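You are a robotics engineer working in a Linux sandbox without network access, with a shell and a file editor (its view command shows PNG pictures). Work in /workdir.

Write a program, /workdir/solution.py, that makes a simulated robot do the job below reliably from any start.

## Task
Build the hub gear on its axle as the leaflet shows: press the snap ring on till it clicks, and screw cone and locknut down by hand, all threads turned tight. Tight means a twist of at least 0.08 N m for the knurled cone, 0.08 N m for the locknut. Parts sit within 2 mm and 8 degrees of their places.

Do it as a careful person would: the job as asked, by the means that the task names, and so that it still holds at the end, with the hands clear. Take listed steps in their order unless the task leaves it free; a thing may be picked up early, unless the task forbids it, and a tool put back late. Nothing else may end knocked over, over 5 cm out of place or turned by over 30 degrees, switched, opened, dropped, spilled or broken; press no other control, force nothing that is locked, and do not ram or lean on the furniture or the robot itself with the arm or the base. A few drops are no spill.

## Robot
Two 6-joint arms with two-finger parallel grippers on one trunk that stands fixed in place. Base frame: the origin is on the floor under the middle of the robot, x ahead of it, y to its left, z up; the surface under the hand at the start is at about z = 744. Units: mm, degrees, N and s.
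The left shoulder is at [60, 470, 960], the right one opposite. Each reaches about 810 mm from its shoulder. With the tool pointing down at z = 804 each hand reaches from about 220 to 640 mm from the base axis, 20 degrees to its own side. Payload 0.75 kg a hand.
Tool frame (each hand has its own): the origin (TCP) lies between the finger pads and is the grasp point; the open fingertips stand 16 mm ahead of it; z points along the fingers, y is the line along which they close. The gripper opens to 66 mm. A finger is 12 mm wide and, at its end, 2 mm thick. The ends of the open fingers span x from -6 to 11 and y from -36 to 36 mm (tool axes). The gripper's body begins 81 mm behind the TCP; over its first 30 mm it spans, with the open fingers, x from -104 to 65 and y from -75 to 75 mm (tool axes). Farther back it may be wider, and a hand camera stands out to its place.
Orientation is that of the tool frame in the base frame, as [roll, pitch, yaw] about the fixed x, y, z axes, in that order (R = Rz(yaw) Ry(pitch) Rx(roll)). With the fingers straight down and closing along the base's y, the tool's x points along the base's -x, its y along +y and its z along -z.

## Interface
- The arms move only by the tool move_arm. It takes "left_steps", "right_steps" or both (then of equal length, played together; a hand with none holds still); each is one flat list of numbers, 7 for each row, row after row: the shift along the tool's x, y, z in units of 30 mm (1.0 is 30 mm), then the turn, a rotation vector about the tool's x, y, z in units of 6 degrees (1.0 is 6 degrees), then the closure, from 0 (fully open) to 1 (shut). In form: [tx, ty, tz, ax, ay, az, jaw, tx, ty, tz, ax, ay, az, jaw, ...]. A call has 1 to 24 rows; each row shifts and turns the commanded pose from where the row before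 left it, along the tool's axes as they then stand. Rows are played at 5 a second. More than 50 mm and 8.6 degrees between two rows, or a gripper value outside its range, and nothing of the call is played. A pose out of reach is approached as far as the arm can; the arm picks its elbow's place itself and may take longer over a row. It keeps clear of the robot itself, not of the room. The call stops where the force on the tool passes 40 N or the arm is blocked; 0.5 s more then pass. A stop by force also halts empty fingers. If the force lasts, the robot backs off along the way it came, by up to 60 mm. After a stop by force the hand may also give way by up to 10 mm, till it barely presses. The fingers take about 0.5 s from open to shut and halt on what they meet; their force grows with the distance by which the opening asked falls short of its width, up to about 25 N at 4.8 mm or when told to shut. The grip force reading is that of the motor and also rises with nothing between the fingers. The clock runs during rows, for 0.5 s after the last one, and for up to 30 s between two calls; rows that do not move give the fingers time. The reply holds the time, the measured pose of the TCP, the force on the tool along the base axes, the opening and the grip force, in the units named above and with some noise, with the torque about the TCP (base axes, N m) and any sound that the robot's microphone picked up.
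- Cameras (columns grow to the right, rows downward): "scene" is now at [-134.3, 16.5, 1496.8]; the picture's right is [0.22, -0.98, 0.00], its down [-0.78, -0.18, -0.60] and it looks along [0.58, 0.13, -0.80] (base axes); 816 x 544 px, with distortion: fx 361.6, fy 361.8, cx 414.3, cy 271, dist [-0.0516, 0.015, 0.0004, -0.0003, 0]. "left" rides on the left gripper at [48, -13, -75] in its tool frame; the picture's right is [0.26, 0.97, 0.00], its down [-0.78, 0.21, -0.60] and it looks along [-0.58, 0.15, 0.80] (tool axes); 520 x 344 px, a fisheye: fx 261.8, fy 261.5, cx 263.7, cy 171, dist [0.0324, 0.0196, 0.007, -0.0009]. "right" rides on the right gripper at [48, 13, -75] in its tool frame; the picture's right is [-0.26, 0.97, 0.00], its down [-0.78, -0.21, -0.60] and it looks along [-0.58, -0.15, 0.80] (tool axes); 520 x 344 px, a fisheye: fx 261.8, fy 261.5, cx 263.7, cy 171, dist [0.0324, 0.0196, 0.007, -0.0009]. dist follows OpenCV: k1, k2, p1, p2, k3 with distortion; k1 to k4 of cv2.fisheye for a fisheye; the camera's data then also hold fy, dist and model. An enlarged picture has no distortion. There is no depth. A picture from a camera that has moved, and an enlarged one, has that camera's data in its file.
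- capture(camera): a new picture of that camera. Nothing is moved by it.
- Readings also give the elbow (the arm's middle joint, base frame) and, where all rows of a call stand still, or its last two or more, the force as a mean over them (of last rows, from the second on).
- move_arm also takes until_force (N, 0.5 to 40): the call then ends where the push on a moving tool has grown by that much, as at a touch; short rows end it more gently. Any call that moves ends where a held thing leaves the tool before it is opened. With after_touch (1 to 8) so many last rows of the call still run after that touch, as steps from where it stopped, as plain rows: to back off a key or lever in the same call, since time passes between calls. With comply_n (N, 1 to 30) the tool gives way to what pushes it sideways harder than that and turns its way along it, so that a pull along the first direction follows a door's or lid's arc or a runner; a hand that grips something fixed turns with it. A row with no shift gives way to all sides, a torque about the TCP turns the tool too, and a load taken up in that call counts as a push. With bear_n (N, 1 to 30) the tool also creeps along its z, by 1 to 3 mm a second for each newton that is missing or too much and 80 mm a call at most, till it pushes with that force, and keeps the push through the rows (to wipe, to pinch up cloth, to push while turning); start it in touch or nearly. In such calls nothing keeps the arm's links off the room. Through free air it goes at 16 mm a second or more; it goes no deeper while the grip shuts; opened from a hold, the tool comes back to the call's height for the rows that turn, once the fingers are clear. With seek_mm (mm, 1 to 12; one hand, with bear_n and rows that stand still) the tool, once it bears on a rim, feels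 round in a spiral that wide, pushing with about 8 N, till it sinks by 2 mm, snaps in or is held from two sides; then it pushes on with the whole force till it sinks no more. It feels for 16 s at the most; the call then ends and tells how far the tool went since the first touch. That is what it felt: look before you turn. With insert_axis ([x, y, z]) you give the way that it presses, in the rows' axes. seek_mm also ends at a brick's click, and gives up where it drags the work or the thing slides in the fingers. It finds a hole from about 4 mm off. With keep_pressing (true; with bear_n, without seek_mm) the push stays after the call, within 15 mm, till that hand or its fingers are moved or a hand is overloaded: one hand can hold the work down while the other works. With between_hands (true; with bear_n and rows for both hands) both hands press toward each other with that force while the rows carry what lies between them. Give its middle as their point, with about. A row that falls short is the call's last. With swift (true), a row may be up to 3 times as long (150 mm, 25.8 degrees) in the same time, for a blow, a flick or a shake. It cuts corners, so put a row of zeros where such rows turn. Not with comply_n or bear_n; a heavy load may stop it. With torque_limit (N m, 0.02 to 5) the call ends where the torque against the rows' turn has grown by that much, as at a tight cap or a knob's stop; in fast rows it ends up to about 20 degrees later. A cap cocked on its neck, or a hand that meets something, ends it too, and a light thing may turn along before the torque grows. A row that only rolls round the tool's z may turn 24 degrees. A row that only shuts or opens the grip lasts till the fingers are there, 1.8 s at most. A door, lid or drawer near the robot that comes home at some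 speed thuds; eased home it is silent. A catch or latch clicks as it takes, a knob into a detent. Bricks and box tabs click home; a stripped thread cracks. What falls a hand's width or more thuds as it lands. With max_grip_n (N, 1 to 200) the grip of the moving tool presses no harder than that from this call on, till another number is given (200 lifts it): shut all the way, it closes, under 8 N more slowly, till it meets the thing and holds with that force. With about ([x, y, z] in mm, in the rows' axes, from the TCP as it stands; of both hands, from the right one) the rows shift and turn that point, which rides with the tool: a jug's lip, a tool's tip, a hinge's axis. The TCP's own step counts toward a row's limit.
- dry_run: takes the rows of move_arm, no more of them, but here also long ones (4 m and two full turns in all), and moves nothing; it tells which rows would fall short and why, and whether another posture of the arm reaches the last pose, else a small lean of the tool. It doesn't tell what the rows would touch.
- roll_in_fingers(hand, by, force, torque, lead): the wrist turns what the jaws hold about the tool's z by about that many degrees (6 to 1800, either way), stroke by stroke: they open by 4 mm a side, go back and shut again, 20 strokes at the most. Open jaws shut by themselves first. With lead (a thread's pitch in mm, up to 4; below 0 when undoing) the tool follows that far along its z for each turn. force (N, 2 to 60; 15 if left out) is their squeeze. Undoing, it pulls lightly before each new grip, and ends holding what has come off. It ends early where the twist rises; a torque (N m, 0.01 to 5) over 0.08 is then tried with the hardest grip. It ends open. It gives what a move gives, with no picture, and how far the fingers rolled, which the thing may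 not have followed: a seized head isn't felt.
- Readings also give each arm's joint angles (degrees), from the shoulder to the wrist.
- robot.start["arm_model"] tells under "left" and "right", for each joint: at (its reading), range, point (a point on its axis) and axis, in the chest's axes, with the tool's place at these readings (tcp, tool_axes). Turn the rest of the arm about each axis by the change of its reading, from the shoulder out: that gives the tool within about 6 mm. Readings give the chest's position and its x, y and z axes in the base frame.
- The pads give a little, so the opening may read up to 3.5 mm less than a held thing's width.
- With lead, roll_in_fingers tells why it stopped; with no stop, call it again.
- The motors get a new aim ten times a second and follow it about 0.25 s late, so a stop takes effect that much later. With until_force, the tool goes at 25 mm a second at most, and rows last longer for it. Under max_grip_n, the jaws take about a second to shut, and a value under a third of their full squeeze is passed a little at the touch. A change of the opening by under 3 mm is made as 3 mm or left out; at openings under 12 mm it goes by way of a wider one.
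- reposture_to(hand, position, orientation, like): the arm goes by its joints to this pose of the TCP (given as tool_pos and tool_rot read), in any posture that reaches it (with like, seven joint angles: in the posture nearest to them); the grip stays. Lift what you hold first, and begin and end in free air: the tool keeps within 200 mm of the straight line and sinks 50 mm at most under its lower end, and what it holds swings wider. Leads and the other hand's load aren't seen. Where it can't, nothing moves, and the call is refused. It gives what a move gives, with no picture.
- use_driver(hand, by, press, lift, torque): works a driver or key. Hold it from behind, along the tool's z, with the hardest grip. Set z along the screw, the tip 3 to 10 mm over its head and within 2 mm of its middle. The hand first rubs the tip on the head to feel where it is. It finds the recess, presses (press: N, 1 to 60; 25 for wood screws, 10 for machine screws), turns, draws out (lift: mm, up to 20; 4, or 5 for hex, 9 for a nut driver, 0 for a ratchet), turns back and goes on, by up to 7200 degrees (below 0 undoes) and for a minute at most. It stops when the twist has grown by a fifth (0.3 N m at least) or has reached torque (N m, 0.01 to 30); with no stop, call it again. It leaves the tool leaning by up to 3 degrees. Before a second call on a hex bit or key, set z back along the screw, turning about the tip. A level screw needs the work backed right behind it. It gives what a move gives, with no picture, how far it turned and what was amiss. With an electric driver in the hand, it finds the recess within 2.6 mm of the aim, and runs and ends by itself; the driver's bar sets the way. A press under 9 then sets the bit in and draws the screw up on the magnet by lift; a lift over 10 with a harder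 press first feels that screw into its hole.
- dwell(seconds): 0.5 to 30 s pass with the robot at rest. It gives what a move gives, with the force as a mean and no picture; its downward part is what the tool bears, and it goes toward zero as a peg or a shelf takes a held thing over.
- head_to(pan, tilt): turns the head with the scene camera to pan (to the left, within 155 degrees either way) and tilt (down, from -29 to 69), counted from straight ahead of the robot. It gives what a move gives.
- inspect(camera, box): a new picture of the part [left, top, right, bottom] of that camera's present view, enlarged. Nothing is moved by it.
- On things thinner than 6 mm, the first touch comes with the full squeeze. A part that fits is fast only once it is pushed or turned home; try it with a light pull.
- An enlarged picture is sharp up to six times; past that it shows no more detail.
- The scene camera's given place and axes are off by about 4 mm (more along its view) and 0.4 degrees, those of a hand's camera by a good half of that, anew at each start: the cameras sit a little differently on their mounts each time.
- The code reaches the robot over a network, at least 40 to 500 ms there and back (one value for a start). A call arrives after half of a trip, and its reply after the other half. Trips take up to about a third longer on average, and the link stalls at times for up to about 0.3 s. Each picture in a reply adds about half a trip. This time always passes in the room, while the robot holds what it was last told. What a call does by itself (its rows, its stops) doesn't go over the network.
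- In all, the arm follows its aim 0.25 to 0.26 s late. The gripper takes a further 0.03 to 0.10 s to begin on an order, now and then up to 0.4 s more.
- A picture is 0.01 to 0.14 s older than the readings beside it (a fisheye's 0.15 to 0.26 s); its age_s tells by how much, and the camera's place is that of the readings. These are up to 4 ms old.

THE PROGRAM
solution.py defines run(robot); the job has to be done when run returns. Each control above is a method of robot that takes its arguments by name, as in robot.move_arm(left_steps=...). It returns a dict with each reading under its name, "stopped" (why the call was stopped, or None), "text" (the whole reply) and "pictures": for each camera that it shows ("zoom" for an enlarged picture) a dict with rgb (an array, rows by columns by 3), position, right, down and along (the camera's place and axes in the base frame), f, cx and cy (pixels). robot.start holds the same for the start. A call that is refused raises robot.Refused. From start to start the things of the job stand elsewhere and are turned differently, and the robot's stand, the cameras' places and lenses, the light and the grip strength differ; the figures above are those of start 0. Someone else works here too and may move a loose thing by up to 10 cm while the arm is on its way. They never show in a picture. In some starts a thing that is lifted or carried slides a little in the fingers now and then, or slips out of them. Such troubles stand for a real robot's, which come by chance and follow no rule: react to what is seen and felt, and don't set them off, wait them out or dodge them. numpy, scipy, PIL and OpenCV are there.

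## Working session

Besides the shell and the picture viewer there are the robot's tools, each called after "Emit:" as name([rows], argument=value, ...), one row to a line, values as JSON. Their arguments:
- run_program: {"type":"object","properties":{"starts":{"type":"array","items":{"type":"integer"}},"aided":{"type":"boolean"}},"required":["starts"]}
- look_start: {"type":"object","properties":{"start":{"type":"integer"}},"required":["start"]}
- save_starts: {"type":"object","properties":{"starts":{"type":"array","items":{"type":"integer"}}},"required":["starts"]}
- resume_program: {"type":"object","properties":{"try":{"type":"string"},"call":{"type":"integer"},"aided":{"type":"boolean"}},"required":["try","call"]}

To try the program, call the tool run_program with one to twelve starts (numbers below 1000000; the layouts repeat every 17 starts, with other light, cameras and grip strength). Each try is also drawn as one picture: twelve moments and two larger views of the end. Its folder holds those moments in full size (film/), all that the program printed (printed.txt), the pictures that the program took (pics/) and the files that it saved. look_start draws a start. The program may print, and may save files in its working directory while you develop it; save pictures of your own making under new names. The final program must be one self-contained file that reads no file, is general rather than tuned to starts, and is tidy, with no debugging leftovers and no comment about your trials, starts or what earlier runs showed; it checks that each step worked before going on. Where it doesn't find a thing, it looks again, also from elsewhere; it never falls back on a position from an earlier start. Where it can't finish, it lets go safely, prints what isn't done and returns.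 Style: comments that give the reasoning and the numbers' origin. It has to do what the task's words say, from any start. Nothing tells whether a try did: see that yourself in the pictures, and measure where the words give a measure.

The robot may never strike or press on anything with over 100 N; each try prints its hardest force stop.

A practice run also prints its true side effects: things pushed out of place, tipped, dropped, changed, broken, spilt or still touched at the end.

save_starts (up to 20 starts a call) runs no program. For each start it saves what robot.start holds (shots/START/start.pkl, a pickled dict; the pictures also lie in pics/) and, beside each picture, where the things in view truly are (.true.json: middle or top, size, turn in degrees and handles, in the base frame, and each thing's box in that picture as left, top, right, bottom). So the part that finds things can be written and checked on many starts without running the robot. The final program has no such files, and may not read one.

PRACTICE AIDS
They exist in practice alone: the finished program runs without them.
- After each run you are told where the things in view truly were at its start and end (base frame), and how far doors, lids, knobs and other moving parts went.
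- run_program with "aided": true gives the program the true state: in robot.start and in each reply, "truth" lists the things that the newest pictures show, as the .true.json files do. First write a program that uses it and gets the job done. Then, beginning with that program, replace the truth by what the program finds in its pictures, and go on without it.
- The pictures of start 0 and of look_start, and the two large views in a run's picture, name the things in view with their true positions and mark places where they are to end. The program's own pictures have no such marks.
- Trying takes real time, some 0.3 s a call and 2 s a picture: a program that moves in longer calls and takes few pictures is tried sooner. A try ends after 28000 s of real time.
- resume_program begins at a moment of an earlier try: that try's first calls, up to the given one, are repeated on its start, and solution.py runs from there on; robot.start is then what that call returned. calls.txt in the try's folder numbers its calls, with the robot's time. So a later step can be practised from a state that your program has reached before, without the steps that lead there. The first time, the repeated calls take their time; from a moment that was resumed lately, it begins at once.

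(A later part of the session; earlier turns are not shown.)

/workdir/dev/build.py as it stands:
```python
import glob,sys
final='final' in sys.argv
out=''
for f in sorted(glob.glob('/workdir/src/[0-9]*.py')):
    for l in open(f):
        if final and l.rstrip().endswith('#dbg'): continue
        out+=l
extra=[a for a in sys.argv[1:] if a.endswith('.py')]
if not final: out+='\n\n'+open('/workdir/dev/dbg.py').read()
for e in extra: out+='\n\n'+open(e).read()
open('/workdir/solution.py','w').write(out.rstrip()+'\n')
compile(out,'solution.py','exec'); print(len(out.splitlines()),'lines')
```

```bash
cd /workdir; for s in 81 82 83; do awk '/pick bronze/,/pick ball ring/' runs/058_start$s/log.txt | grep -v "approach\|shut\|redo" | cut -c1-230 | head -40; echo; done
```

```text
  pick bronze clutch right cost 3.0 b 90 tilt 8 turn 0 lift 2.0 slope 0
    held bronze clutch score 0.68 w 20.4 [-0.23  0.17  0.07 -0.08 -0.01  0.02]
    held bronze clutch score 0.68 w 20.4 [ 0.01 -0.01  0.06  0.04  0.08  0.04]
    stand 0.83 n 179 [ 0.38  0.13  0.22  0.03 -0.24  0.  ]
    sink 55:0.0 [1.43 2.8 ]
    attempt 0: above 54.9 lift 2.0 mouth 54
    held bronze clutch score 0.69 w 20.4 [-0.    0.    0.01 -0.02  0.01 -0.02]
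    stand 0.83 n 179 [ 0.08  0.42  0.67  0.11 -0.18  0.  ]
    sink 52:0.0 47:-1.0 43:-1.1 38:-0.7 34:-1.1 29:-0.8 25:-0.8 20:-1.0 16:-1.3 11:-1.7 7:-0.9 2:-0.7 0:1.0 -1:2.2 -3:3.5 -4:4.5 [ 0.14 -0.21]
    attempt 1: above 0.9 lift 2.0 mouth 54
    held bronze clutch score 0.68 w 20.4 [ 0.02 -0.08 -0.07  0.09  0.01  0.12]
    check bronze clutch score 0.70 [ 0.07 -0.25  4.43 -1.56 -1.42 -3.95]
    check bronze clutch score 0.69 [ 0.2  -0.63  4.85 -1.84 -1.01 -4.02]
NOT SEATED bronze clutch
== checkpoint 11_588 call 588
  choose bronze clutch direct 3.3 pick 1.5 seat 1.8 lean 2
    loose bronze clutch score 0.68 lean 2 [ 0.03  0.1  -0.28] [378.2  -31.86 811.48]
  pick bronze clutch right cost 3.3 b 276 tilt -4 turn 0 lift 2.0 slope 0
    held bronze clutch score 0.71 w 20.4 [ 0.36  0.06 -0.04  0.66  0.26 -0.83]
    held bronze clutch score 0.72 w 20.4 [-0.02  0.01 -0.04  0.3  -0.13 -4.51]
    stand 0.82 n 193 [ 0.12 -0.33  0.61 -0.01  0.06  0.02]
    sink 50:0.0 46:0.2 41:0.8 38:0.6 34:1.1 30:0.7 27:1.1 23:1.4 20:2.0 18:1.0 14:1.1 11:1.1 7:1.2 4:0.2 -0:1.6 -2:3.0 -3:4.2 [ 0.22 -0.25]
    attempt 0: above 0.9 lift 2.0 mouth 54
    held bronze clutch score 0.68 w 20.4 [ 0.04  0.11 -0.25 -0.64  0.03  0.13]
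    check bronze clutch score 0.71 [ 0.07 -0.03  4.67 -1.81 -1.45 -4.43]
    check bronze clutch score 0.75 [-0.25  0.11  5.2  -1.56 -1.34 -4.48]
NOT SEATED bronze clutch
== checkpoint 11_637 call 637
  choose bronze clutch direct 3.2 pick 1.4 seat 1.8 lean 2
    loose bronze clutch score 0.67 lean 2 [ 0.24 -0.11 -0.3 ] [378.26 -31.94 811.75]
  pick bronze clutch right cost 3.3 b 276 tilt -4 turn 0 lift 2.0 slope 0
    held bronze clutch score 0.69 w 20.4 [-0.04  0.22  0.67  0.19  0.28 -0.22]
    held bronze clutch score 0.73 w 20.4 [-0.05 -0.    0.04  0.23 -0.17 -4.63]
    stand 0.79 n 217 [ 0.15 -0.47  0.6  -0.02  0.06  0.07]
    sink 53:0.0 48:-0.5 44:-0.6 39:-0.7 35:-0.7 30:-0.6 26:-1.5 21:-1.9 17:-1.2 12:-0.7 8:-0.5 3:-0.4 0:-0.9 [-0.43 -0.14]
    attempt 0: above -0.9 lift 2.0 mouth 54
    held bronze clutch score 0.67 w 20.4 [ 0.02 -0.1  -0.11  0.26 -0.02  0.12]
    check bronze clutch score 0.67 [-0.4   0.24  0.18  0.11 -0.12 -4.33]
== checkpoint 12_683 call 683
  choose ball ring direct 3.2 pick 1.7 seat 1.4 lean 0

  pick bronze clutch left cost 3.0 b 78 tilt -4 turn 180 lift 2.0 slope 0
    held bronze clutch score 0.70 w 20.7 [-0.09 -0.09  0.07  0.07  0.04  0.24]
    held bronze clutch score 0.72 w 20.7 [-0.03  0.02  0.13 -0.06  0.07 -0.05]
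    stand 0.80 n 171 [-0.04  0.05  0.12 -0.18  0.11  0.02]
    sink 52:0.0 48:2.6 46:4.3 [ 0.12 -1.04]
    attempt 0: above 50.2 lift 2.0 mouth 54
    held bronze clutch score 0.71 w 20.7 [ 0.01 -0.01 -0.01  0.02  0.01  0.03]
    stand 0.82 n 215 [ 0.32 -0.04  0.73 -0.16 -0.09 -0.  ]
    sink 51:0.0 47:-0.4 42:-0.0 38:0.4 34:0.4 30:0.6 26:-0.2 21:-0.1 17:0.2 13:-1.2 8:-0.3 4:-0.1 -0:0.7 [-0.43 -0.15]
    attempt 1: above 0.5 lift 2.0 mouth 54
    held bronze clutch score 0.68 w 20.7 [-0.03 -0.    0.07  0.29  0.02 -4.29]
    check bronze clutch score 0.69 [-0.56  0.31  4.56 -0.11  0.01 -4.72]
    check bronze clutch score 0.74 [-0.9   0.24  4.59 -0.12  0.02 -4.51]
NOT SEATED bronze clutch
== checkpoint 11_666 call 666
  choose bronze clutch direct 3.2 pick 1.2 seat 2.0 lean 0
    loose bronze clutch score 0.74 lean 0 [ 0.15 -0.27 -0.39] [430.85  69.42 810.11]
  pick bronze clutch left cost 3.3 b 78 tilt -4 turn 180 lift 2.0 slope 0
    held bronze clutch score 0.71 w 20.7 [-0.05 -0.06 -0.03 -0.11  0.12  0.23]
    held bronze clutch score 0.72 w 20.7 [ 0.   -0.   -0.05 -0.33 -0.08  4.44]
    stand 0.85 n 201 [-0.06 -0.24  0.32 -0.21  0.22 -0.08]
    sink 51:0.0 47:0.3 43:-0.5 38:-0.5 34:-1.2 29:-0.6 25:-0.4 20:-0.1 16:-1.0 11:-1.5 7:0.3 3:-0.6 0:0.8 -1:-0.3 [-0.62 -0.28]
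    attempt 0: above -1.4 lift 2.0 mouth 54
    held bronze clutch score 0.70 w 20.7 [-0.02 -0.    0.02  0.35 -0.04 -4.41]
    check bronze clutch score 0.71 [-0.48  0.02  0.78 -0.07  0.01 -4.43]
== checkpoint 12_717 call 717
  choose ball ring direct 2.6 pick 1.2 seat 1.4 lean 0
    loose ball ring score 0.83 lean 0 [ 0.4  -0.28 -1.36] [523.49 108.91 743.74]
  pick ball ring left cost 2.7 b 120 tilt -10 turn 246 lift 0.0 slope 0

  pick bronze clutch right cost 4.0 b 192 tilt -10 turn 90 lift 2.0 slope 0
    held bronze clutch score 0.71 w 20.9 [-0.03  0.06  0.02 -0.41  0.12 -0.06]
    held bronze clutch score 0.71 w 20.9 [ 0.    0.01  0.01 -0.06 -0.    0.04]
    stand 0.84 n 143 [ 0.14 -0.09  0.54 -0.05 -0.03 -0.12]
    sink 51:0.0 47:2.9 45:0.2 41:0.2 37:0.1 32:-0.9 28:0.6 24:0.2 19:-0.0 15:-0.1 10:-0.2 6:0.4 2:0.6 -1:2.0 -2:3.4 -3:4.5 [0.17 0.19]
    attempt 0: above 1.1 lift 2.0 mouth 54
    held bronze clutch score 0.68 w 20.9 [-0.02 -0.03 -0.    0.19  0.05  0.23]
    check bronze clutch score 0.71 [ 0.15 -0.    5.07  3.21 -1.84 -0.21]
    check bronze clutch score 0.74 [ 0.08  0.33  4.78  3.32 -1.92 -0.18]
NOT SEATED bronze clutch
== checkpoint 11_633 call 633
  choose bronze clutch direct 4.5 pick 1.9 seat 2.4 lean 4
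    loose bronze clutch score 0.69 lean 4 [ 0.17 -0.02 -0.06] [428.72 -32.39 811.64]
  pick bronze clutch right cost 4.6 b 186 tilt -10 turn 90 lift 2.0 slope 0
    held bronze clutch score 0.69 w 20.9 [-0.18  0.03  0.02 -0.03 -0.12 -0.19]
    held bronze clutch score 0.69 w 20.9 [ 0.    0.02 -0.02 -0.12 -0.08  0.04]
    stand 0.84 n 133 [ 0.15 -0.58  0.39 -0.05  0.08 -0.05]
    sink 51:0.0 47:2.9 45:-0.1 40:0.5 36:1.2 33:0.9 30:1.1 26:0.8 22:1.3 19:1.1 16:1.3 13:0.7 9:1.0 5:0.5 1:1.1 -1:0.7 [-0.42 -0.06]
    attempt 0: above -0.7 lift 2.0 mouth 54
    held bronze clutch score 0.69 w 20.9 [-0.07 -0.16  0.03 -0.13 -0.22  4.6 ]
    check bronze clutch score 0.67 [-0.38  0.21  0.78 -0.27 -0.22 -0.  ]
== checkpoint 12_680 call 680
  choose ball ring direct 5.3 pick 3.0 seat 1.5 lean 0
    loose ball ring score 0.80 lean 1 [ 0.23  0.51 -0.64] [517.25 -16.54 745.69]
  pick ball ring right cost 5.4 b 270 tilt -28 turn 186 lift 0.0 slope 0
```

```bash
cd /workdir && ls && wc -l src/*.py && python3 dev/build.py final && wc -l solution.py && diff solution.py final_058.py && echo same
```

```text
dev
final_058.py
m0.jpg
m0.png
m1.png
pics
runs
shots
solution.py
src
src_bak_044
src_bak_049
src_bak_050
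src_bak_053
src_bak_057
src_bak_058
start0
   102 src/10_math.py
   317 src/20_vision.py
   260 src/30_shapes.py
   301 src/40_arm.py
   101 src/50_calibration.py
   296 src/55_finding.py
   170 src/60_bench.py
   249 src/70_survey.py
   128 src/75_planning.py
   291 src/80_handling.py
   132 src/85_fastening.py
   147 src/90_job.py
  2494 total
2435 lines
2435 solution.py
same
```

Emit:
run_program(starts=[86,87,88,89,91,92,93,94,95,96,97,98])

```text
start 86: the program ran to its end; ended at 2640 s after 1581 calls; force stops 0; side effects: none; picture: runs/059_start86/film.png
truly, at the start (base frame, mm): ball cage middle [335.0, 138.0, 753.0], turned -87.0 degrees; ball cage middle [335.0, 75.0, 753.0], turned -90.0 degrees; planet carrier middle [410.0, 88.0, 753.0], turned -90.0 degrees; planet gear middle [304.0, 32.0, 749.0], turned -57.0 degrees; planet pin middle [309.0, -132.0, 754.0], turned -1.0 degrees; planet gear middle [322.0, -64.0, 749.0], turned -83.0 degrees; planet pin middle [359.0, -75.0, 754.0], turned 149.0 degrees; planet gear middle [286.0, -57.0, 749.0], turned -100.0 degrees; gear ring middle [533.0, 95.0, 755.0], turned -89.0 degrees; pawl middle [286.0, -167.0, 750.0], turned -98.0 degrees; pawl middle [430.0, -207.0, 750.0], turned -100.0 degrees; bronze clutch middle [374.0, 15.0, 750.0], turned -105.0 degrees; ball ring middle [526.0, 16.0, 753.0], turned 100.0 degrees; sprocket driver middle [426.0, -158.0, 755.0], turned -89.0 degrees; dust ring middle [492.0, -195.0, 753.0], turned -90.0 degrees; three-lug sprocket middle [538.0, -100.0, 755.0], turned -90.0 degrees
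truly, at the end (base frame, mm): ball cage middle [432.0, -30.0, 825.0], turned -157.0 degrees; ball cage middle [432.0, -30.0, 776.0], turned 17.0 degrees; planet carrier middle [432.0, -30.0, 784.0], turned -90.0 degrees; planet gear middle [423.0, -16.0, 794.0], turned -110.0 degrees; planet pin middle [424.0, -16.0, 792.0], turned 3.0 degrees; planet gear middle [449.0, -30.0, 794.0], turned 55.0 degrees; planet pin middle [449.0, -30.0, 792.0], turned 11.0 degrees; planet gear middle [424.0, -45.0, 794.0], turned 0.0 degrees; gear ring middle [431.0, -30.0, 800.0], turned -90.0 degrees; pawl middle [414.0, -30.0, 812.0], turned 89.0 degrees; pawl middle [449.0, -30.0, 812.0], turned -91.0 degrees; bronze clutch middle [432.0, -30.0, 812.0], turned -89.0 degrees; ball ring middle [432.0, -30.0, 815.0], turned 88.0 degrees; sprocket driver middle [432.0, -30.0, 831.0], turned 150.0 degrees; dust ring middle [432.0, -30.0, 833.0], turned -79.0 degrees; three-lug sprocket middle [432.0, -30.0, 836.0], turned -90.0 degrees
Trouble: the right arm was stopped: stopped in row 6 (right hand): the held thing left the tool; the commanded pose is now the measured one.
Done: the hub is built, the snap ring has clicked, and cone and locknut are tight.

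start 87: the program ran to its end; ended at 2412 s after 1736 calls; force stops 0; side effects: none; picture: runs/059_start87/film.png
truly, at the start (base frame, mm): ball cage middle [362.0, 82.0, 750.0], turned -82.0 degrees; ball cage middle [385.0, 25.0, 753.0], turned -90.0 degrees; planet carrier middle [460.0, 38.0, 753.0], turned -90.0 degrees; planet pin middle [402.0, -127.0, 754.0], turned -14.0 degrees; planet gear middle [332.0, -55.0, 751.0], turned -113.0 degrees; planet gear middle [322.0, -98.0, 753.0], turned -90.0 degrees; planet gear middle [328.0, -238.0, 749.0], turned -94.0 degrees; gear ring middle [561.0, 106.0, 755.0], turned 176.0 degrees; pawl middle [516.0, -181.0, 750.0], turned 172.0 degrees; pawl middle [448.0, -156.0, 750.0], turned 59.0 degrees; bronze clutch middle [385.0, -38.0, 754.0], turned -90.0 degrees; ball ring middle [548.0, -44.0, 753.0], turned -87.0 degrees; sprocket driver middle [442.0, -217.0, 755.0], turned -90.0 degrees; dust ring middle [542.0, -245.0, 753.0], turned -90.0 degrees; three-lug sprocket middle [588.0, -150.0, 755.0], turned -90.0 degrees; snap ring middle [385.0, -240.0, 755.0], turned -90.0 degrees
truly, at the end (base frame, mm): ball cage middle [482.0, -80.0, 825.0], turned -89.0 degrees; ball cage middle [482.0, -80.0, 776.0], turned -99.0 degrees; planet carrier middle [482.0, -80.0, 784.0], turned 153.0 degrees; planet pin middle [474.0, -95.0, 792.0], turned 72.0 degrees; planet gear middle [499.0, -79.0, 794.0], turned -76.0 degrees; planet gear middle [474.0, -95.0, 794.0], turned 146.0 degrees; planet gear middle [473.0, -66.0, 794.0], turned -158.0 degrees; gear ring middle [481.0, -80.0, 800.0], turned 90.0 degrees; bronze clutch middle [482.0, -80.0, 812.0], turned -88.0 degrees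; ball ring middle [482.0, -80.0, 815.0], turned -46.0 degrees; sprocket driver middle [482.0, -80.0, 831.0], turned -90.0 degrees; dust ring middle [482.0, -80.0, 833.0], turned -85.0 degrees; three-lug sprocket middle [482.0, -80.0, 836.0], turned -91.0 degrees; snap ring middle [482.0, -80.0, 840.0], turned 131.0 degrees; knurled cone middle [482.0, -80.0, 847.0], turned -41.0 degrees; locknut middle [482.0, -80.0, 856.0], turned 30.0 degrees
Trouble: the left arm was stopped: stopped in row 7 (left hand): the held thing left the tool; the commanded pose is now the measured one.
Done: the hub is built, the snap ring has clicked, and cone and locknut are tight.

start 88: the program ran to its end; ended at 2708 s after 1903 calls; force stops 0; side effects: none; picture: runs/059_start88/film.png
truly, at the start (base frame, mm): ball cage middle [435.0, 38.0, 753.0], turned -90.0 degrees; ball cage middle [435.0, -25.0, 753.0], turned -90.0 degrees; planet carrier middle [510.0, -12.0, 753.0], turned -90.0 degrees; planet pin middle [527.0, 37.0, 754.0], turned 54.0 degrees; planet gear middle [381.0, -60.0, 749.0], turned -104.0 degrees; planet gear middle [405.0, -120.0, 749.0], turned -87.0 degrees; planet pin middle [513.0, -278.0, 754.0], turned 53.0 degrees; planet gear middle [377.0, -186.0, 751.0], turned -97.0 degrees; gear ring middle [617.0, 31.0, 755.0], turned -104.0 degrees; pawl middle [559.0, -74.0, 750.0], turned -154.0 degrees; pawl middle [384.0, -280.0, 750.0], turned 45.0 degrees; bronze clutch middle [450.0, -74.0, 750.0], turned -101.0 degrees; ball ring middle [638.0, -114.0, 753.0], turned -115.0 degrees; sprocket driver middle [511.0, -221.0, 755.0], turned -54.0 degrees; dust ring middle [592.0, -295.0, 753.0], turned -90.0 degrees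; three-lug sprocket middle [638.0, -200.0, 755.0], turned -90.0 degrees
truly, at the end (base frame, mm): ball cage middle [532.0, -130.0, 825.0], turned -113.0 degrees; ball cage middle [532.0, -130.0, 776.0], turned -111.0 degrees; planet carrier middle [532.0, -130.0, 784.0], turned 150.0 degrees; planet gear middle [549.0, -130.0, 794.0], turned 179.0 degrees; planet gear middle [524.0, -116.0, 794.0], turned -86.0 degrees; planet gear middle [523.0, -144.0, 794.0], turned -96.0 degrees; gear ring middle [532.0, -130.0, 800.0], turned -89.0 degrees; pawl middle [515.0, -131.0, 812.0], turned 91.0 degrees; ball ring middle [532.0, -130.0, 815.0], turned -155.0 degrees; sprocket driver middle [532.0, -130.0, 831.0], turned -89.0 degrees; dust ring middle [532.0, -130.0, 833.0], turned -90.0 degrees; three-lug sprocket middle [532.0, -130.0, 836.0], turned -90.0 degrees; snap ring middle [532.0, -130.0, 840.0], turned -133.0 degrees; knurled cone middle [532.0, -130.0, 847.0], turned -84.0 degrees; locknut middle [532.0, -130.0, 856.0], turned 30.0 degrees; cassette spacer middle [374.0, -462.0, 755.0], turned -90.0 degrees
Trouble: the planet gear is not where it was.
Trouble: the pawl does not lie in the hand as it should.
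Trouble: the pawl does not lie in the hand as it should.
Done: the hub is built, the snap ring has clicked, and cone and locknut are tight.

start 89: the program ran to its end; ended at 1917 s after 1519 calls; force stops 0; side effects: none; picture: runs/059_start89/film.png
truly, at the start (base frame, mm): ball cage middle [285.0, 138.0, 753.0], turned -90.0 degrees; ball cage middle [285.0, 75.0, 753.0], turned -90.0 degrees; planet carrier middle [360.0, 88.0, 753.0], turned -90.0 degrees; planet pin middle [274.0, -106.0, 754.0], turned -51.0 degrees; planet gear middle [235.0, 68.0, 749.0], turned -74.0 degrees; planet gear middle [233.0, 24.0, 749.0], turned -72.0 degrees; planet gear middle [242.0, -82.0, 749.0], turned -93.0 degrees; gear ring middle [448.0, 133.0, 755.0], turned -90.0 degrees; pawl middle [206.0, -183.0, 750.0], turned 19.0 degrees; pawl middle [350.0, -168.0, 750.0], turned 55.0 degrees; bronze clutch middle [325.0, 29.0, 750.0], turned -76.0 degrees; ball ring middle [451.0, -10.0, 753.0], turned -103.0 degrees; sprocket driver middle [401.0, -125.0, 755.0], turned -73.0 degrees; dust ring middle [442.0, -195.0, 753.0], turned -90.0 degrees; three-lug sprocket middle [488.0, -100.0, 755.0], turned -90.0 degrees; snap ring middle [285.0, -190.0, 755.0], turned -90.0 degrees
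truly, at the end (base frame, mm): ball cage middle [382.0, -30.0, 825.0], turned -173.0 degrees; ball cage middle [382.0, -30.0, 776.0], turned 175.0 degrees; planet carrier middle [382.0, -30.0, 784.0], turned 30.0 degrees; planet pin middle [374.0, -15.0, 792.0], turned -61.0 degrees; planet gear middle [374.0, -16.0, 794.0], turned 4.0 degrees; planet gear middle [374.0, -45.0, 794.0], turned 148.0 degrees; planet gear middle [399.0, -30.0, 794.0], turned -91.0 degrees; gear ring middle [382.0, -30.0, 800.0], turned -90.0 degrees; pawl middle [400.0, -30.0, 812.0], turned -90.0 degrees; pawl middle [364.0, -30.0, 812.0], turned 90.0 degrees; bronze clutch middle [382.0, -30.0, 812.0], turned -92.0 degrees; ball ring middle [382.0, -30.0, 815.0], turned -24.0 degrees; sprocket driver middle [382.0, -30.0, 831.0], turned -89.0 degrees; dust ring middle [382.0, -30.0, 833.0], turned -82.0 degrees; three-lug sprocket middle [382.0, -30.0, 836.0], turned -89.0 degrees; snap ring middle [382.0, -30.0, 840.0], turned 55.0 degrees
Done: the hub is built, the snap ring has clicked, and cone and locknut are tight.

start 91: the program ran to its end; ended at 2086 s after 1695 calls; force stops 0; side effects: none; picture: runs/059_start91/film.png
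truly, at the start (base frame, mm): ball cage middle [335.0, 238.0, 753.0], turned -90.0 degrees; ball cage middle [335.0, 175.0, 753.0], turned -90.0 degrees; planet carrier middle [410.0, 188.0, 753.0], turned -90.0 degrees; planet pin middle [383.0, 237.0, 754.0], turned -141.0 degrees; planet gear middle [292.0, 143.0, 749.0], turned -97.0 degrees; planet pin middle [346.0, 110.0, 754.0], turned -50.0 degrees; planet gear middle [346.0, 80.0, 749.0], turned -100.0 degrees; planet pin middle [353.0, 140.0, 754.0], turned 60.0 degrees; planet gear middle [287.0, -60.0, 749.0], turned -90.0 degrees; gear ring middle [503.0, 240.0, 755.0], turned -95.0 degrees; pawl middle [390.0, 127.0, 750.0], turned 110.0 degrees; pawl middle [553.0, -64.0, 750.0], turned -74.0 degrees; bronze clutch middle [430.0, -6.0, 750.0], turned -86.0 degrees; ball ring middle [516.0, 133.0, 753.0], turned 62.0 degrees; sprocket driver middle [402.0, -78.0, 755.0], turned -86.0 degrees; dust ring middle [492.0, -95.0, 753.0], turned -90.0 degrees
truly, at the end (base frame, mm): ball cage middle [432.0, 70.0, 825.0], turned 163.0 degrees; ball cage middle [432.0, 70.0, 776.0], turned 54.0 degrees; planet carrier middle [432.0, 70.0, 784.0], turned -91.0 degrees; planet gear middle [448.0, 70.0, 794.0], turned 93.0 degrees; planet pin middle [449.0, 70.0, 792.0], turned -42.0 degrees; planet gear middle [424.0, 85.0, 794.0], turned -115.0 degrees; planet gear middle [424.0, 55.0, 794.0], turned -116.0 degrees; gear ring middle [432.0, 71.0, 800.0], turned -89.0 degrees; pawl middle [414.0, 70.0, 812.0], turned 91.0 degrees; bronze clutch middle [432.0, 70.0, 812.0], turned -90.0 degrees; ball ring middle [432.0, 70.0, 815.0], turned 116.0 degrees; sprocket driver middle [432.0, 70.0, 831.0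], turned -89.0 degrees; dust ring middle [432.0, 70.0, 833.0], turned -11.0 degrees; three-lug sprocket middle [432.0, 70.0, 836.0], turned -89.0 degrees; snap ring middle [432.0, 70.0, 840.0], turned -161.0 degrees; knurled cone middle [432.0, 70.0, 847.0], turned -102.0 degrees
Trouble: the left arm was stopped: stopped in row 4 (left hand): the held thing left the tool; the commanded pose is now the measured one.
Trouble: the three-lug sprocket has tipped in the fingers.
Done: the hub is built, the snap ring has clicked, and cone and locknut are tight.

start 92: the program ran to its end; ended at 2399 s after 1975 calls; force stops 0; side effects: none; picture: runs/059_start92/film.png
truly, at the start (base frame, mm): ball cage middle [385.0, 138.0, 753.0], turned -90.0 degrees; ball cage middle [385.0, 75.0, 753.0], turned -90.0 degrees; planet carrier middle [460.0, 88.0, 753.0], turned -90.0 degrees; planet gear middle [342.0, 50.0, 749.0], turned -68.0 degrees; planet pin middle [499.0, 30.0, 754.0], turned -149.0 degrees; planet gear middle [418.0, 18.0, 749.0], turned -90.0 degrees; planet pin middle [491.0, 135.0, 754.0], turned -18.0 degrees; planet gear middle [326.0, -34.0, 749.0], turned -84.0 degrees; gear ring middle [555.0, 123.0, 755.0], turned -95.0 degrees; pawl middle [339.0, -179.0, 750.0], turned 70.0 degrees; bronze clutch middle [365.0, -4.0, 750.0], turned -106.0 degrees; ball ring middle [595.0, 17.0, 753.0], turned -113.0 degrees; sprocket driver middle [457.0, -177.0, 755.0], turned -87.0 degrees; dust ring middle [542.0, -195.0, 753.0], turned -90.0 degrees; three-lug sprocket middle [588.0, -100.0, 755.0], turned -90.0 degrees; snap ring middle [385.0, -190.0, 755.0], turned -90.0 degrees
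truly, at the end (base frame, mm): ball cage middle [482.0, -30.0, 825.0], turned -162.0 degrees; ball cage middle [482.0, -30.0, 776.0], turned -23.0 degrees; planet carrier middle [482.0, -30.0, 784.0], turned 32.0 degrees; planet gear middle [473.0, -16.0, 794.0], turned -145.0 degrees; planet gear middle [498.0, -30.0, 794.0], turned -124.0 degrees; planet gear middle [474.0, -45.0, 794.0], turned -108.0 degrees; gear ring middle [482.0, -30.0, 800.0], turned -90.0 degrees; pawl middle [500.0, -30.0, 812.0], turned -91.0 degrees; bronze clutch middle [482.0, -30.0, 812.0], turned -178.0 degrees; ball ring middle [482.0, -30.0, 815.0], turned -95.0 degrees; sprocket driver middle [482.0, -30.0, 831.0], turned 30.0 degrees; dust ring middle [482.0, -30.0, 833.0], turned -102.0 degrees; three-lug sprocket middle [482.0, -30.0, 836.0], turned -91.0 degrees; snap ring middle [482.0, -30.0, 840.0], turned 99.0 degrees; knurled cone middle [482.0, -30.0, 847.0], turned -117.0 degrees; locknut middle [482.0, -30.0, 856.0], turned 30.0 degrees
Done: the hub is built, the snap ring has clicked, and cone and locknut are tight.

start 93: the program ran to its end; ended at 1975 s after 1444 calls; force stops 0; side effects: none; picture: runs/059_start93/film.png
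truly, at the start (base frame, mm): ball cage middle [335.0, 38.0, 753.0], turned -90.0 degrees; ball cage middle [286.0, -44.0, 751.0], turned -86.0 degrees; planet carrier middle [410.0, -12.0, 753.0], turned -90.0 degrees; planet pin middle [344.0, -11.0, 754.0], turned -8.0 degrees; planet gear middle [294.0, -113.0, 749.0], turned -64.0 degrees; planet pin middle [413.0, -60.0, 754.0], turned 21.0 degrees; planet gear middle [367.0, -114.0, 749.0], turned -74.0 degrees; planet gear middle [399.0, -209.0, 749.0], turned -73.0 degrees; gear ring middle [489.0, 18.0, 755.0], turned -164.0 degrees; pawl middle [485.0, -179.0, 750.0], turned -99.0 degrees; bronze clutch middle [332.0, -69.0, 752.0], turned -79.0 degrees; ball ring middle [536.0, -79.0, 753.0], turned -91.0 degrees; sprocket driver middle [418.0, -275.0, 755.0], turned -72.0 degrees; dust ring middle [492.0, -295.0, 753.0], turned -90.0 degrees; three-lug sprocket middle [538.0, -200.0, 755.0], turned -90.0 degrees; snap ring middle [335.0, -290.0, 755.0], turned -90.0 degrees
truly, at the end (base frame, mm): ball cage middle [432.0, -130.0, 825.0], turned -12.0 degrees; ball cage middle [432.0, -129.0, 776.0], turned -18.0 degrees; planet carrier middle [432.0, -130.0, 784.0], turned -91.0 degrees; planet pin middle [449.0, -130.0, 792.0], turned 109.0 degrees; planet gear middle [424.0, -115.0, 794.0], turned 57.0 degrees; planet pin middle [424.0, -115.0, 792.0], turned -44.0 degrees; planet gear middle [423.0, -144.0, 794.0], turned 38.0 degrees; planet gear middle [449.0, -130.0, 794.0], turned 152.0 degrees; gear ring middle [432.0, -130.0, 800.0], turned -90.0 degrees; bronze clutch middle [432.0, -130.0, 812.0], turned -179.0 degrees; ball ring middle [432.0, -130.0, 815.0], turned -31.0 degrees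; sprocket driver middle [432.0, -130.0, 831.0], turned -90.0 degrees; dust ring middle [432.0, -130.0, 833.0], turned -43.0 degrees; three-lug sprocket middle [432.0, -130.0, 836.0], turned 30.0 degrees; snap ring middle [432.0, -130.0, 840.0], turned 121.0 degrees; knurled cone middle [432.0, -130.0, 847.0], turned -15.0 degrees
Trouble: the pawl is not where it was.
Done: the hub is built, the snap ring has clicked, and cone and locknut are tight.

start 94: the program ran to its end; ended at 1948 s after 1406 calls; force stops 0; side effects: none; picture: runs/059_start94/film.png
truly, at the start (base frame, mm): ball cage middle [385.0, 38.0, 753.0], turned -90.0 degrees; ball cage middle [385.0, -25.0, 753.0], turned -90.0 degrees; planet carrier middle [460.0, -12.0, 753.0], turned -90.0 degrees; planet pin middle [413.0, -161.0, 754.0], turned 153.0 degrees; planet gear middle [333.0, -64.0, 749.0], turned -104.0 degrees; planet gear middle [333.0, -152.0, 751.0], turned -98.0 degrees; planet gear middle [322.0, -198.0, 753.0], turned -90.0 degrees; gear ring middle [545.0, -27.0, 755.0], turned 96.0 degrees; pawl middle [332.0, -282.0, 750.0], turned -100.0 degrees; bronze clutch middle [385.0, -88.0, 754.0], turned -90.0 degrees; ball ring middle [580.0, -109.0, 753.0], turned -1.0 degrees; sprocket driver middle [447.0, -250.0, 756.0], turned -93.0 degrees; dust ring middle [542.0, -295.0, 753.0], turned -90.0 degrees; three-lug sprocket middle [588.0, -200.0, 755.0], turned -90.0 degrees; snap ring middle [385.0, -290.0, 755.0], turned -90.0 degrees; knurled cone middle [377.0, -137.0, 751.0], turned -66.0 degrees
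truly, at the end (base frame, mm): ball cage middle [482.0, -130.0, 825.0], turned -131.0 degrees; ball cage middle [482.0, -130.0, 776.0], turned -96.0 degrees; planet carrier middle [482.0, -130.0, 784.0], turned 149.0 degrees; planet pin middle [474.0, -115.0, 792.0], turned 121.0 degrees; planet gear middle [473.0, -144.0, 794.0], turned 4.0 degrees; planet gear middle [474.0, -115.0, 794.0], turned 38.0 degrees; planet gear middle [499.0, -129.0, 794.0], turned 65.0 degrees; gear ring middle [482.0, -130.0, 800.0], turned 90.0 degrees; pawl middle [500.0, -130.0, 812.0], turned -90.0 degrees; bronze clutch middle [482.0, -130.0, 812.0], turned -89.0 degrees; ball ring middle [482.0, -130.0, 815.0], turned -25.0 degrees; sprocket driver middle [482.0, -130.0, 831.0], turned 31.0 degrees; dust ring middle [482.0, -130.0, 833.0], turned -95.0 degrees; three-lug sprocket middle [482.0, -130.0, 836.0], turned -89.0 degrees; snap ring middle [482.0, -130.0, 840.0], turned 97.0 degrees; knurled cone middle [482.0, -130.0, 847.0], turned -1.0 degrees
Trouble: the fingers did not get hold of the knurled cone.
Done: the hub is built, the snap ring has clicked, and cone and locknut are tight.

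start 95: the program ran to its end; ended at 1768 s after 1375 calls; force stops 0; side effects: none; picture: runs/059_start95/film.png
truly, at the start (base frame, mm): ball cage middle [335.0, 38.0, 753.0], turned -90.0 degrees; ball cage middle [335.0, -25.0, 753.0], turned -90.0 degrees; planet carrier middle [410.0, -12.0, 753.0], turned -90.0 degrees; planet pin middle [371.0, -58.0, 754.0], turned -55.0 degrees; planet gear middle [272.0, -98.0, 753.0], turned -90.0 degrees; planet pin middle [423.0, -80.0, 754.0], turned 102.0 degrees; planet gear middle [300.0, -154.0, 749.0], turned -69.0 degrees; planet pin middle [488.0, -201.0, 754.0], turned 35.0 degrees; planet gear middle [284.0, -262.0, 749.0], turned -96.0 degrees; gear ring middle [491.0, 28.0, 755.0], turned -98.0 degrees; pawl middle [481.0, -231.0, 750.0], turned 83.0 degrees; pawl middle [353.0, -179.0, 750.0], turned -128.0 degrees; bronze clutch middle [367.0, -94.0, 750.0], turned -94.0 degrees; ball ring middle [520.0, -96.0, 753.0], turned 23.0 degrees; sprocket driver middle [414.0, -209.0, 755.0], turned -80.0 degrees; dust ring middle [492.0, -295.0, 753.0], turned -90.0 degrees
truly, at the end (base frame, mm): ball cage middle [432.0, -130.0, 825.0], turned -57.0 degrees; ball cage middle [432.0, -130.0, 776.0], turned -90.0 degrees; planet carrier middle [432.0, -130.0, 784.0], turned -90.0 degrees; planet pin middle [423.0, -115.0, 792.0], turned 154.0 degrees; planet gear middle [423.0, -116.0, 794.0], turned 22.0 degrees; planet pin middle [449.0, -130.0, 792.0], turned -31.0 degrees; planet gear middle [423.0, -144.0, 794.0], turned 179.0 degrees; planet gear middle [449.0, -130.0, 794.0], turned -74.0 degrees; gear ring middle [432.0, -130.0, 800.0], turned -89.0 degrees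; pawl middle [415.0, -131.0, 812.0], turned 91.0 degrees; pawl middle [450.0, -130.0, 812.0], turned -90.0 degrees; bronze clutch middle [432.0, -130.0, 812.0], turned -92.0 degrees; ball ring middle [432.0, -130.0, 815.0], turned -36.0 degrees; sprocket driver middle [432.0, -130.0, 831.0], turned -90.0 degrees; dust ring middle [432.0, -130.0, 833.0], turned -43.0 degrees; three-lug sprocket middle [432.0, -131.0, 836.0], turned 30.0 degrees
Done: the hub is built, the snap ring has clicked, and cone and locknut are tight.

start 96: the program ran to its end; ended at 2152 s after 1536 calls; force stops 0; side effects: none; picture: runs/059_start96/film.png
truly, at the start (base frame, mm): ball cage middle [385.0, 88.0, 753.0], turned -90.0 degrees; ball cage middle [385.0, 25.0, 753.0], turned -90.0 degrees; planet carrier middle [460.0, 38.0, 753.0], turned -90.0 degrees; planet pin middle [332.0, -2.0, 754.0], turned 99.0 degrees; planet gear middle [347.0, -53.0, 749.0], turned -71.0 degrees; planet gear middle [347.0, -189.0, 749.0], turned -92.0 degrees; planet gear middle [322.0, -148.0, 753.0], turned -90.0 degrees; gear ring middle [536.0, 63.0, 755.0], turned -176.0 degrees; pawl middle [525.0, -143.0, 750.0], turned -105.0 degrees; pawl middle [429.0, -247.0, 750.0], turned 96.0 degrees; bronze clutch middle [413.0, -58.0, 750.0], turned -96.0 degrees; ball ring middle [575.0, -63.0, 753.0], turned -80.0 degrees; sprocket driver middle [474.0, -210.0, 755.0], turned -84.0 degrees; dust ring middle [542.0, -245.0, 753.0], turned -90.0 degrees; three-lug sprocket middle [588.0, -150.0, 755.0], turned -90.0 degrees; snap ring middle [385.0, -240.0, 755.0], turned -90.0 degrees
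truly, at the end (base frame, mm): ball cage middle [482.0, -80.0, 825.0], turned -119.0 degrees; ball cage middle [482.0, -80.0, 776.0], turned -65.0 degrees; planet carrier middle [482.0, -80.0, 784.0], turned 151.0 degrees; planet gear middle [474.0, -94.0, 794.0], turned -19.0 degrees; planet gear middle [474.0, -65.0, 794.0], turned -132.0 degrees; planet gear middle [499.0, -79.0, 794.0], turned 37.0 degrees; gear ring middle [482.0, -80.0, 800.0], turned 90.0 degrees; pawl middle [500.0, -80.0, 812.0], turned -90.0 degrees; ball ring middle [482.0, -80.0, 815.0], turned -164.0 degrees; sprocket driver middle [482.0, -80.0, 831.0], turned 149.0 degrees; dust ring middle [482.0, -80.0, 833.0], turned -85.0 degrees; three-lug sprocket middle [482.0, -80.0, 836.0], turned -92.0 degrees; snap ring middle [482.0, -80.0, 840.0], turned 36.0 degrees; knurled cone middle [482.0, -80.0, 847.0], turned -82.0 degrees; locknut middle [482.0, -80.0, 856.0], turned 30.0 degrees; cassette spacer middle [324.0, -412.0, 755.0], turned -90.0 degrees
Done: the hub is built, the snap ring has clicked, and cone and locknut are tight.

start 97: the program ran to its end; ended at 1767 s after 1407 calls; force stops 0; side effects: none; picture: runs/059_start97/film.png
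truly, at the start (base frame, mm): ball cage middle [385.0, 38.0, 753.0], turned -90.0 degrees; ball cage middle [385.0, -25.0, 753.0], turned -90.0 degrees; planet carrier middle [460.0, -12.0, 753.0], turned -90.0 degrees; planet pin middle [430.0, -221.0, 754.0], turned 88.0 degrees; planet gear middle [331.0, -115.0, 749.0], turned -95.0 degrees; planet pin middle [347.0, -13.0, 754.0], turned -49.0 degrees; planet gear middle [326.0, -164.0, 749.0], turned -86.0 degrees; planet gear middle [341.0, -237.0, 749.0], turned -82.0 degrees; gear ring middle [573.0, -20.0, 755.0], turned 115.0 degrees; pawl middle [420.0, -151.0, 750.0], turned -57.0 degrees; pawl middle [415.0, -186.0, 750.0], turned 104.0 degrees; bronze clutch middle [385.0, -88.0, 754.0], turned -90.0 degrees; ball ring middle [573.0, -103.0, 753.0], turned 88.0 degrees; sprocket driver middle [461.0, -273.0, 755.0], turned -76.0 degrees; dust ring middle [542.0, -295.0, 753.0], turned -90.0 degrees; three-lug sprocket middle [588.0, -200.0, 755.0], turned -90.0 degrees
truly, at the end (base frame, mm): ball cage middle [482.0, -130.0, 825.0], turned -119.0 degrees; ball cage middle [482.0, -130.0, 776.0], turned -39.0 degrees; planet carrier middle [482.0, -130.0, 784.0], turned 149.0 degrees; planet pin middle [499.0, -130.0, 792.0], turned -31.0 degrees; planet gear middle [474.0, -115.0, 794.0], turned -106.0 degrees; planet pin middle [474.0, -115.0, 792.0], turned -169.0 degrees; planet gear middle [499.0, -130.0, 794.0], turned -32.0 degrees; planet gear middle [473.0, -144.0, 794.0], turned -164.0 degrees; gear ring middle [483.0, -130.0, 800.0], turned 90.0 degrees; pawl middle [500.0, -130.0, 812.0], turned -90.0 degrees; pawl middle [465.0, -130.0, 812.0], turned 90.0 degrees; bronze clutch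 middle [482.0, -130.0, 812.0], turned -180.0 degrees; ball ring middle [482.0, -130.0, 815.0], turned 76.0 degrees; sprocket driver middle [482.0, -130.0, 831.0], turned 31.0 degrees; dust ring middle [482.0, -130.0, 833.0], turned -88.0 degrees; three-lug sprocket middle [482.0, -130.0, 836.0], turned -88.0 degrees
Done: the hub is built, the snap ring has clicked, and cone and locknut are tight.

start 98: the program ran to its end; ended at 1850 s after 1392 calls; force stops 0; side effects: none; picture: runs/059_start98/film.png
truly, at the start (base frame, mm): ball cage middle [285.0, 138.0, 753.0], turned -90.0 degrees; ball cage middle [285.0, 75.0, 753.0], turned -90.0 degrees; planet carrier middle [360.0, 88.0, 753.0], turned -90.0 degrees; planet gear middle [246.0, 21.0, 749.0], turned -88.0 degrees; planet gear middle [328.0, -126.0, 749.0], turned -77.0 degrees; planet pin middle [417.0, -129.0, 754.0], turned -25.0 degrees; planet gear middle [249.0, -83.0, 749.0], turned -75.0 degrees; gear ring middle [457.0, 98.0, 755.0], turned 108.0 degrees; pawl middle [252.0, -39.0, 750.0], turned 111.0 degrees; pawl middle [296.0, -97.0, 750.0], turned 63.0 degrees; bronze clutch middle [290.0, 33.0, 750.0], turned -96.0 degrees; ball ring middle [485.0, -15.0, 753.0], turned -164.0 degrees; sprocket driver middle [373.0, -180.0, 755.0], turned -90.0 degrees; dust ring middle [442.0, -195.0, 753.0], turned -90.0 degrees; three-lug sprocket middle [488.0, -100.0, 755.0], turned -90.0 degrees; snap ring middle [285.0, -190.0, 755.0], turned -90.0 degrees
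truly, at the end (base frame, mm): ball cage middle [382.0, -30.0, 825.0], turned 96.0 degrees; ball cage middle [382.0, -30.0, 776.0], turned -162.0 degrees; planet carrier middle [382.0, -30.0, 784.0], turned 150.0 degrees; planet gear middle [374.0, -15.0, 794.0], turned 23.0 degrees; planet gear middle [398.0, -30.0, 794.0], turned 2.0 degrees; planet pin middle [374.0, -45.0, 792.0], turned -67.0 degrees; planet gear middle [373.0, -45.0, 794.0], turned 149.0 degrees; gear ring middle [382.0, -29.0, 800.0], turned 91.0 degrees; pawl middle [365.0, -30.0, 812.0], turned 91.0 degrees; pawl middle [399.0, -29.0, 812.0], turned -90.0 degrees; bronze clutch middle [382.0, -30.0, 812.0], turned 179.0 degrees; ball ring middle [382.0, -30.0, 815.0], turned -140.0 degrees; sprocket driver middle [382.0, -30.0, 831.0], turned 30.0 degrees; dust ring middle [382.0, -30.0, 833.0], turned 54.0 degrees; three-lug sprocket middle [382.0, -30.0, 836.0], turned -90.0 degrees; snap ring middle [382.0, -30.0, 840.0], turned 138.0 degrees
Done: the hub is built, the snap ring has clicked, and cone and locknut are tight.
```

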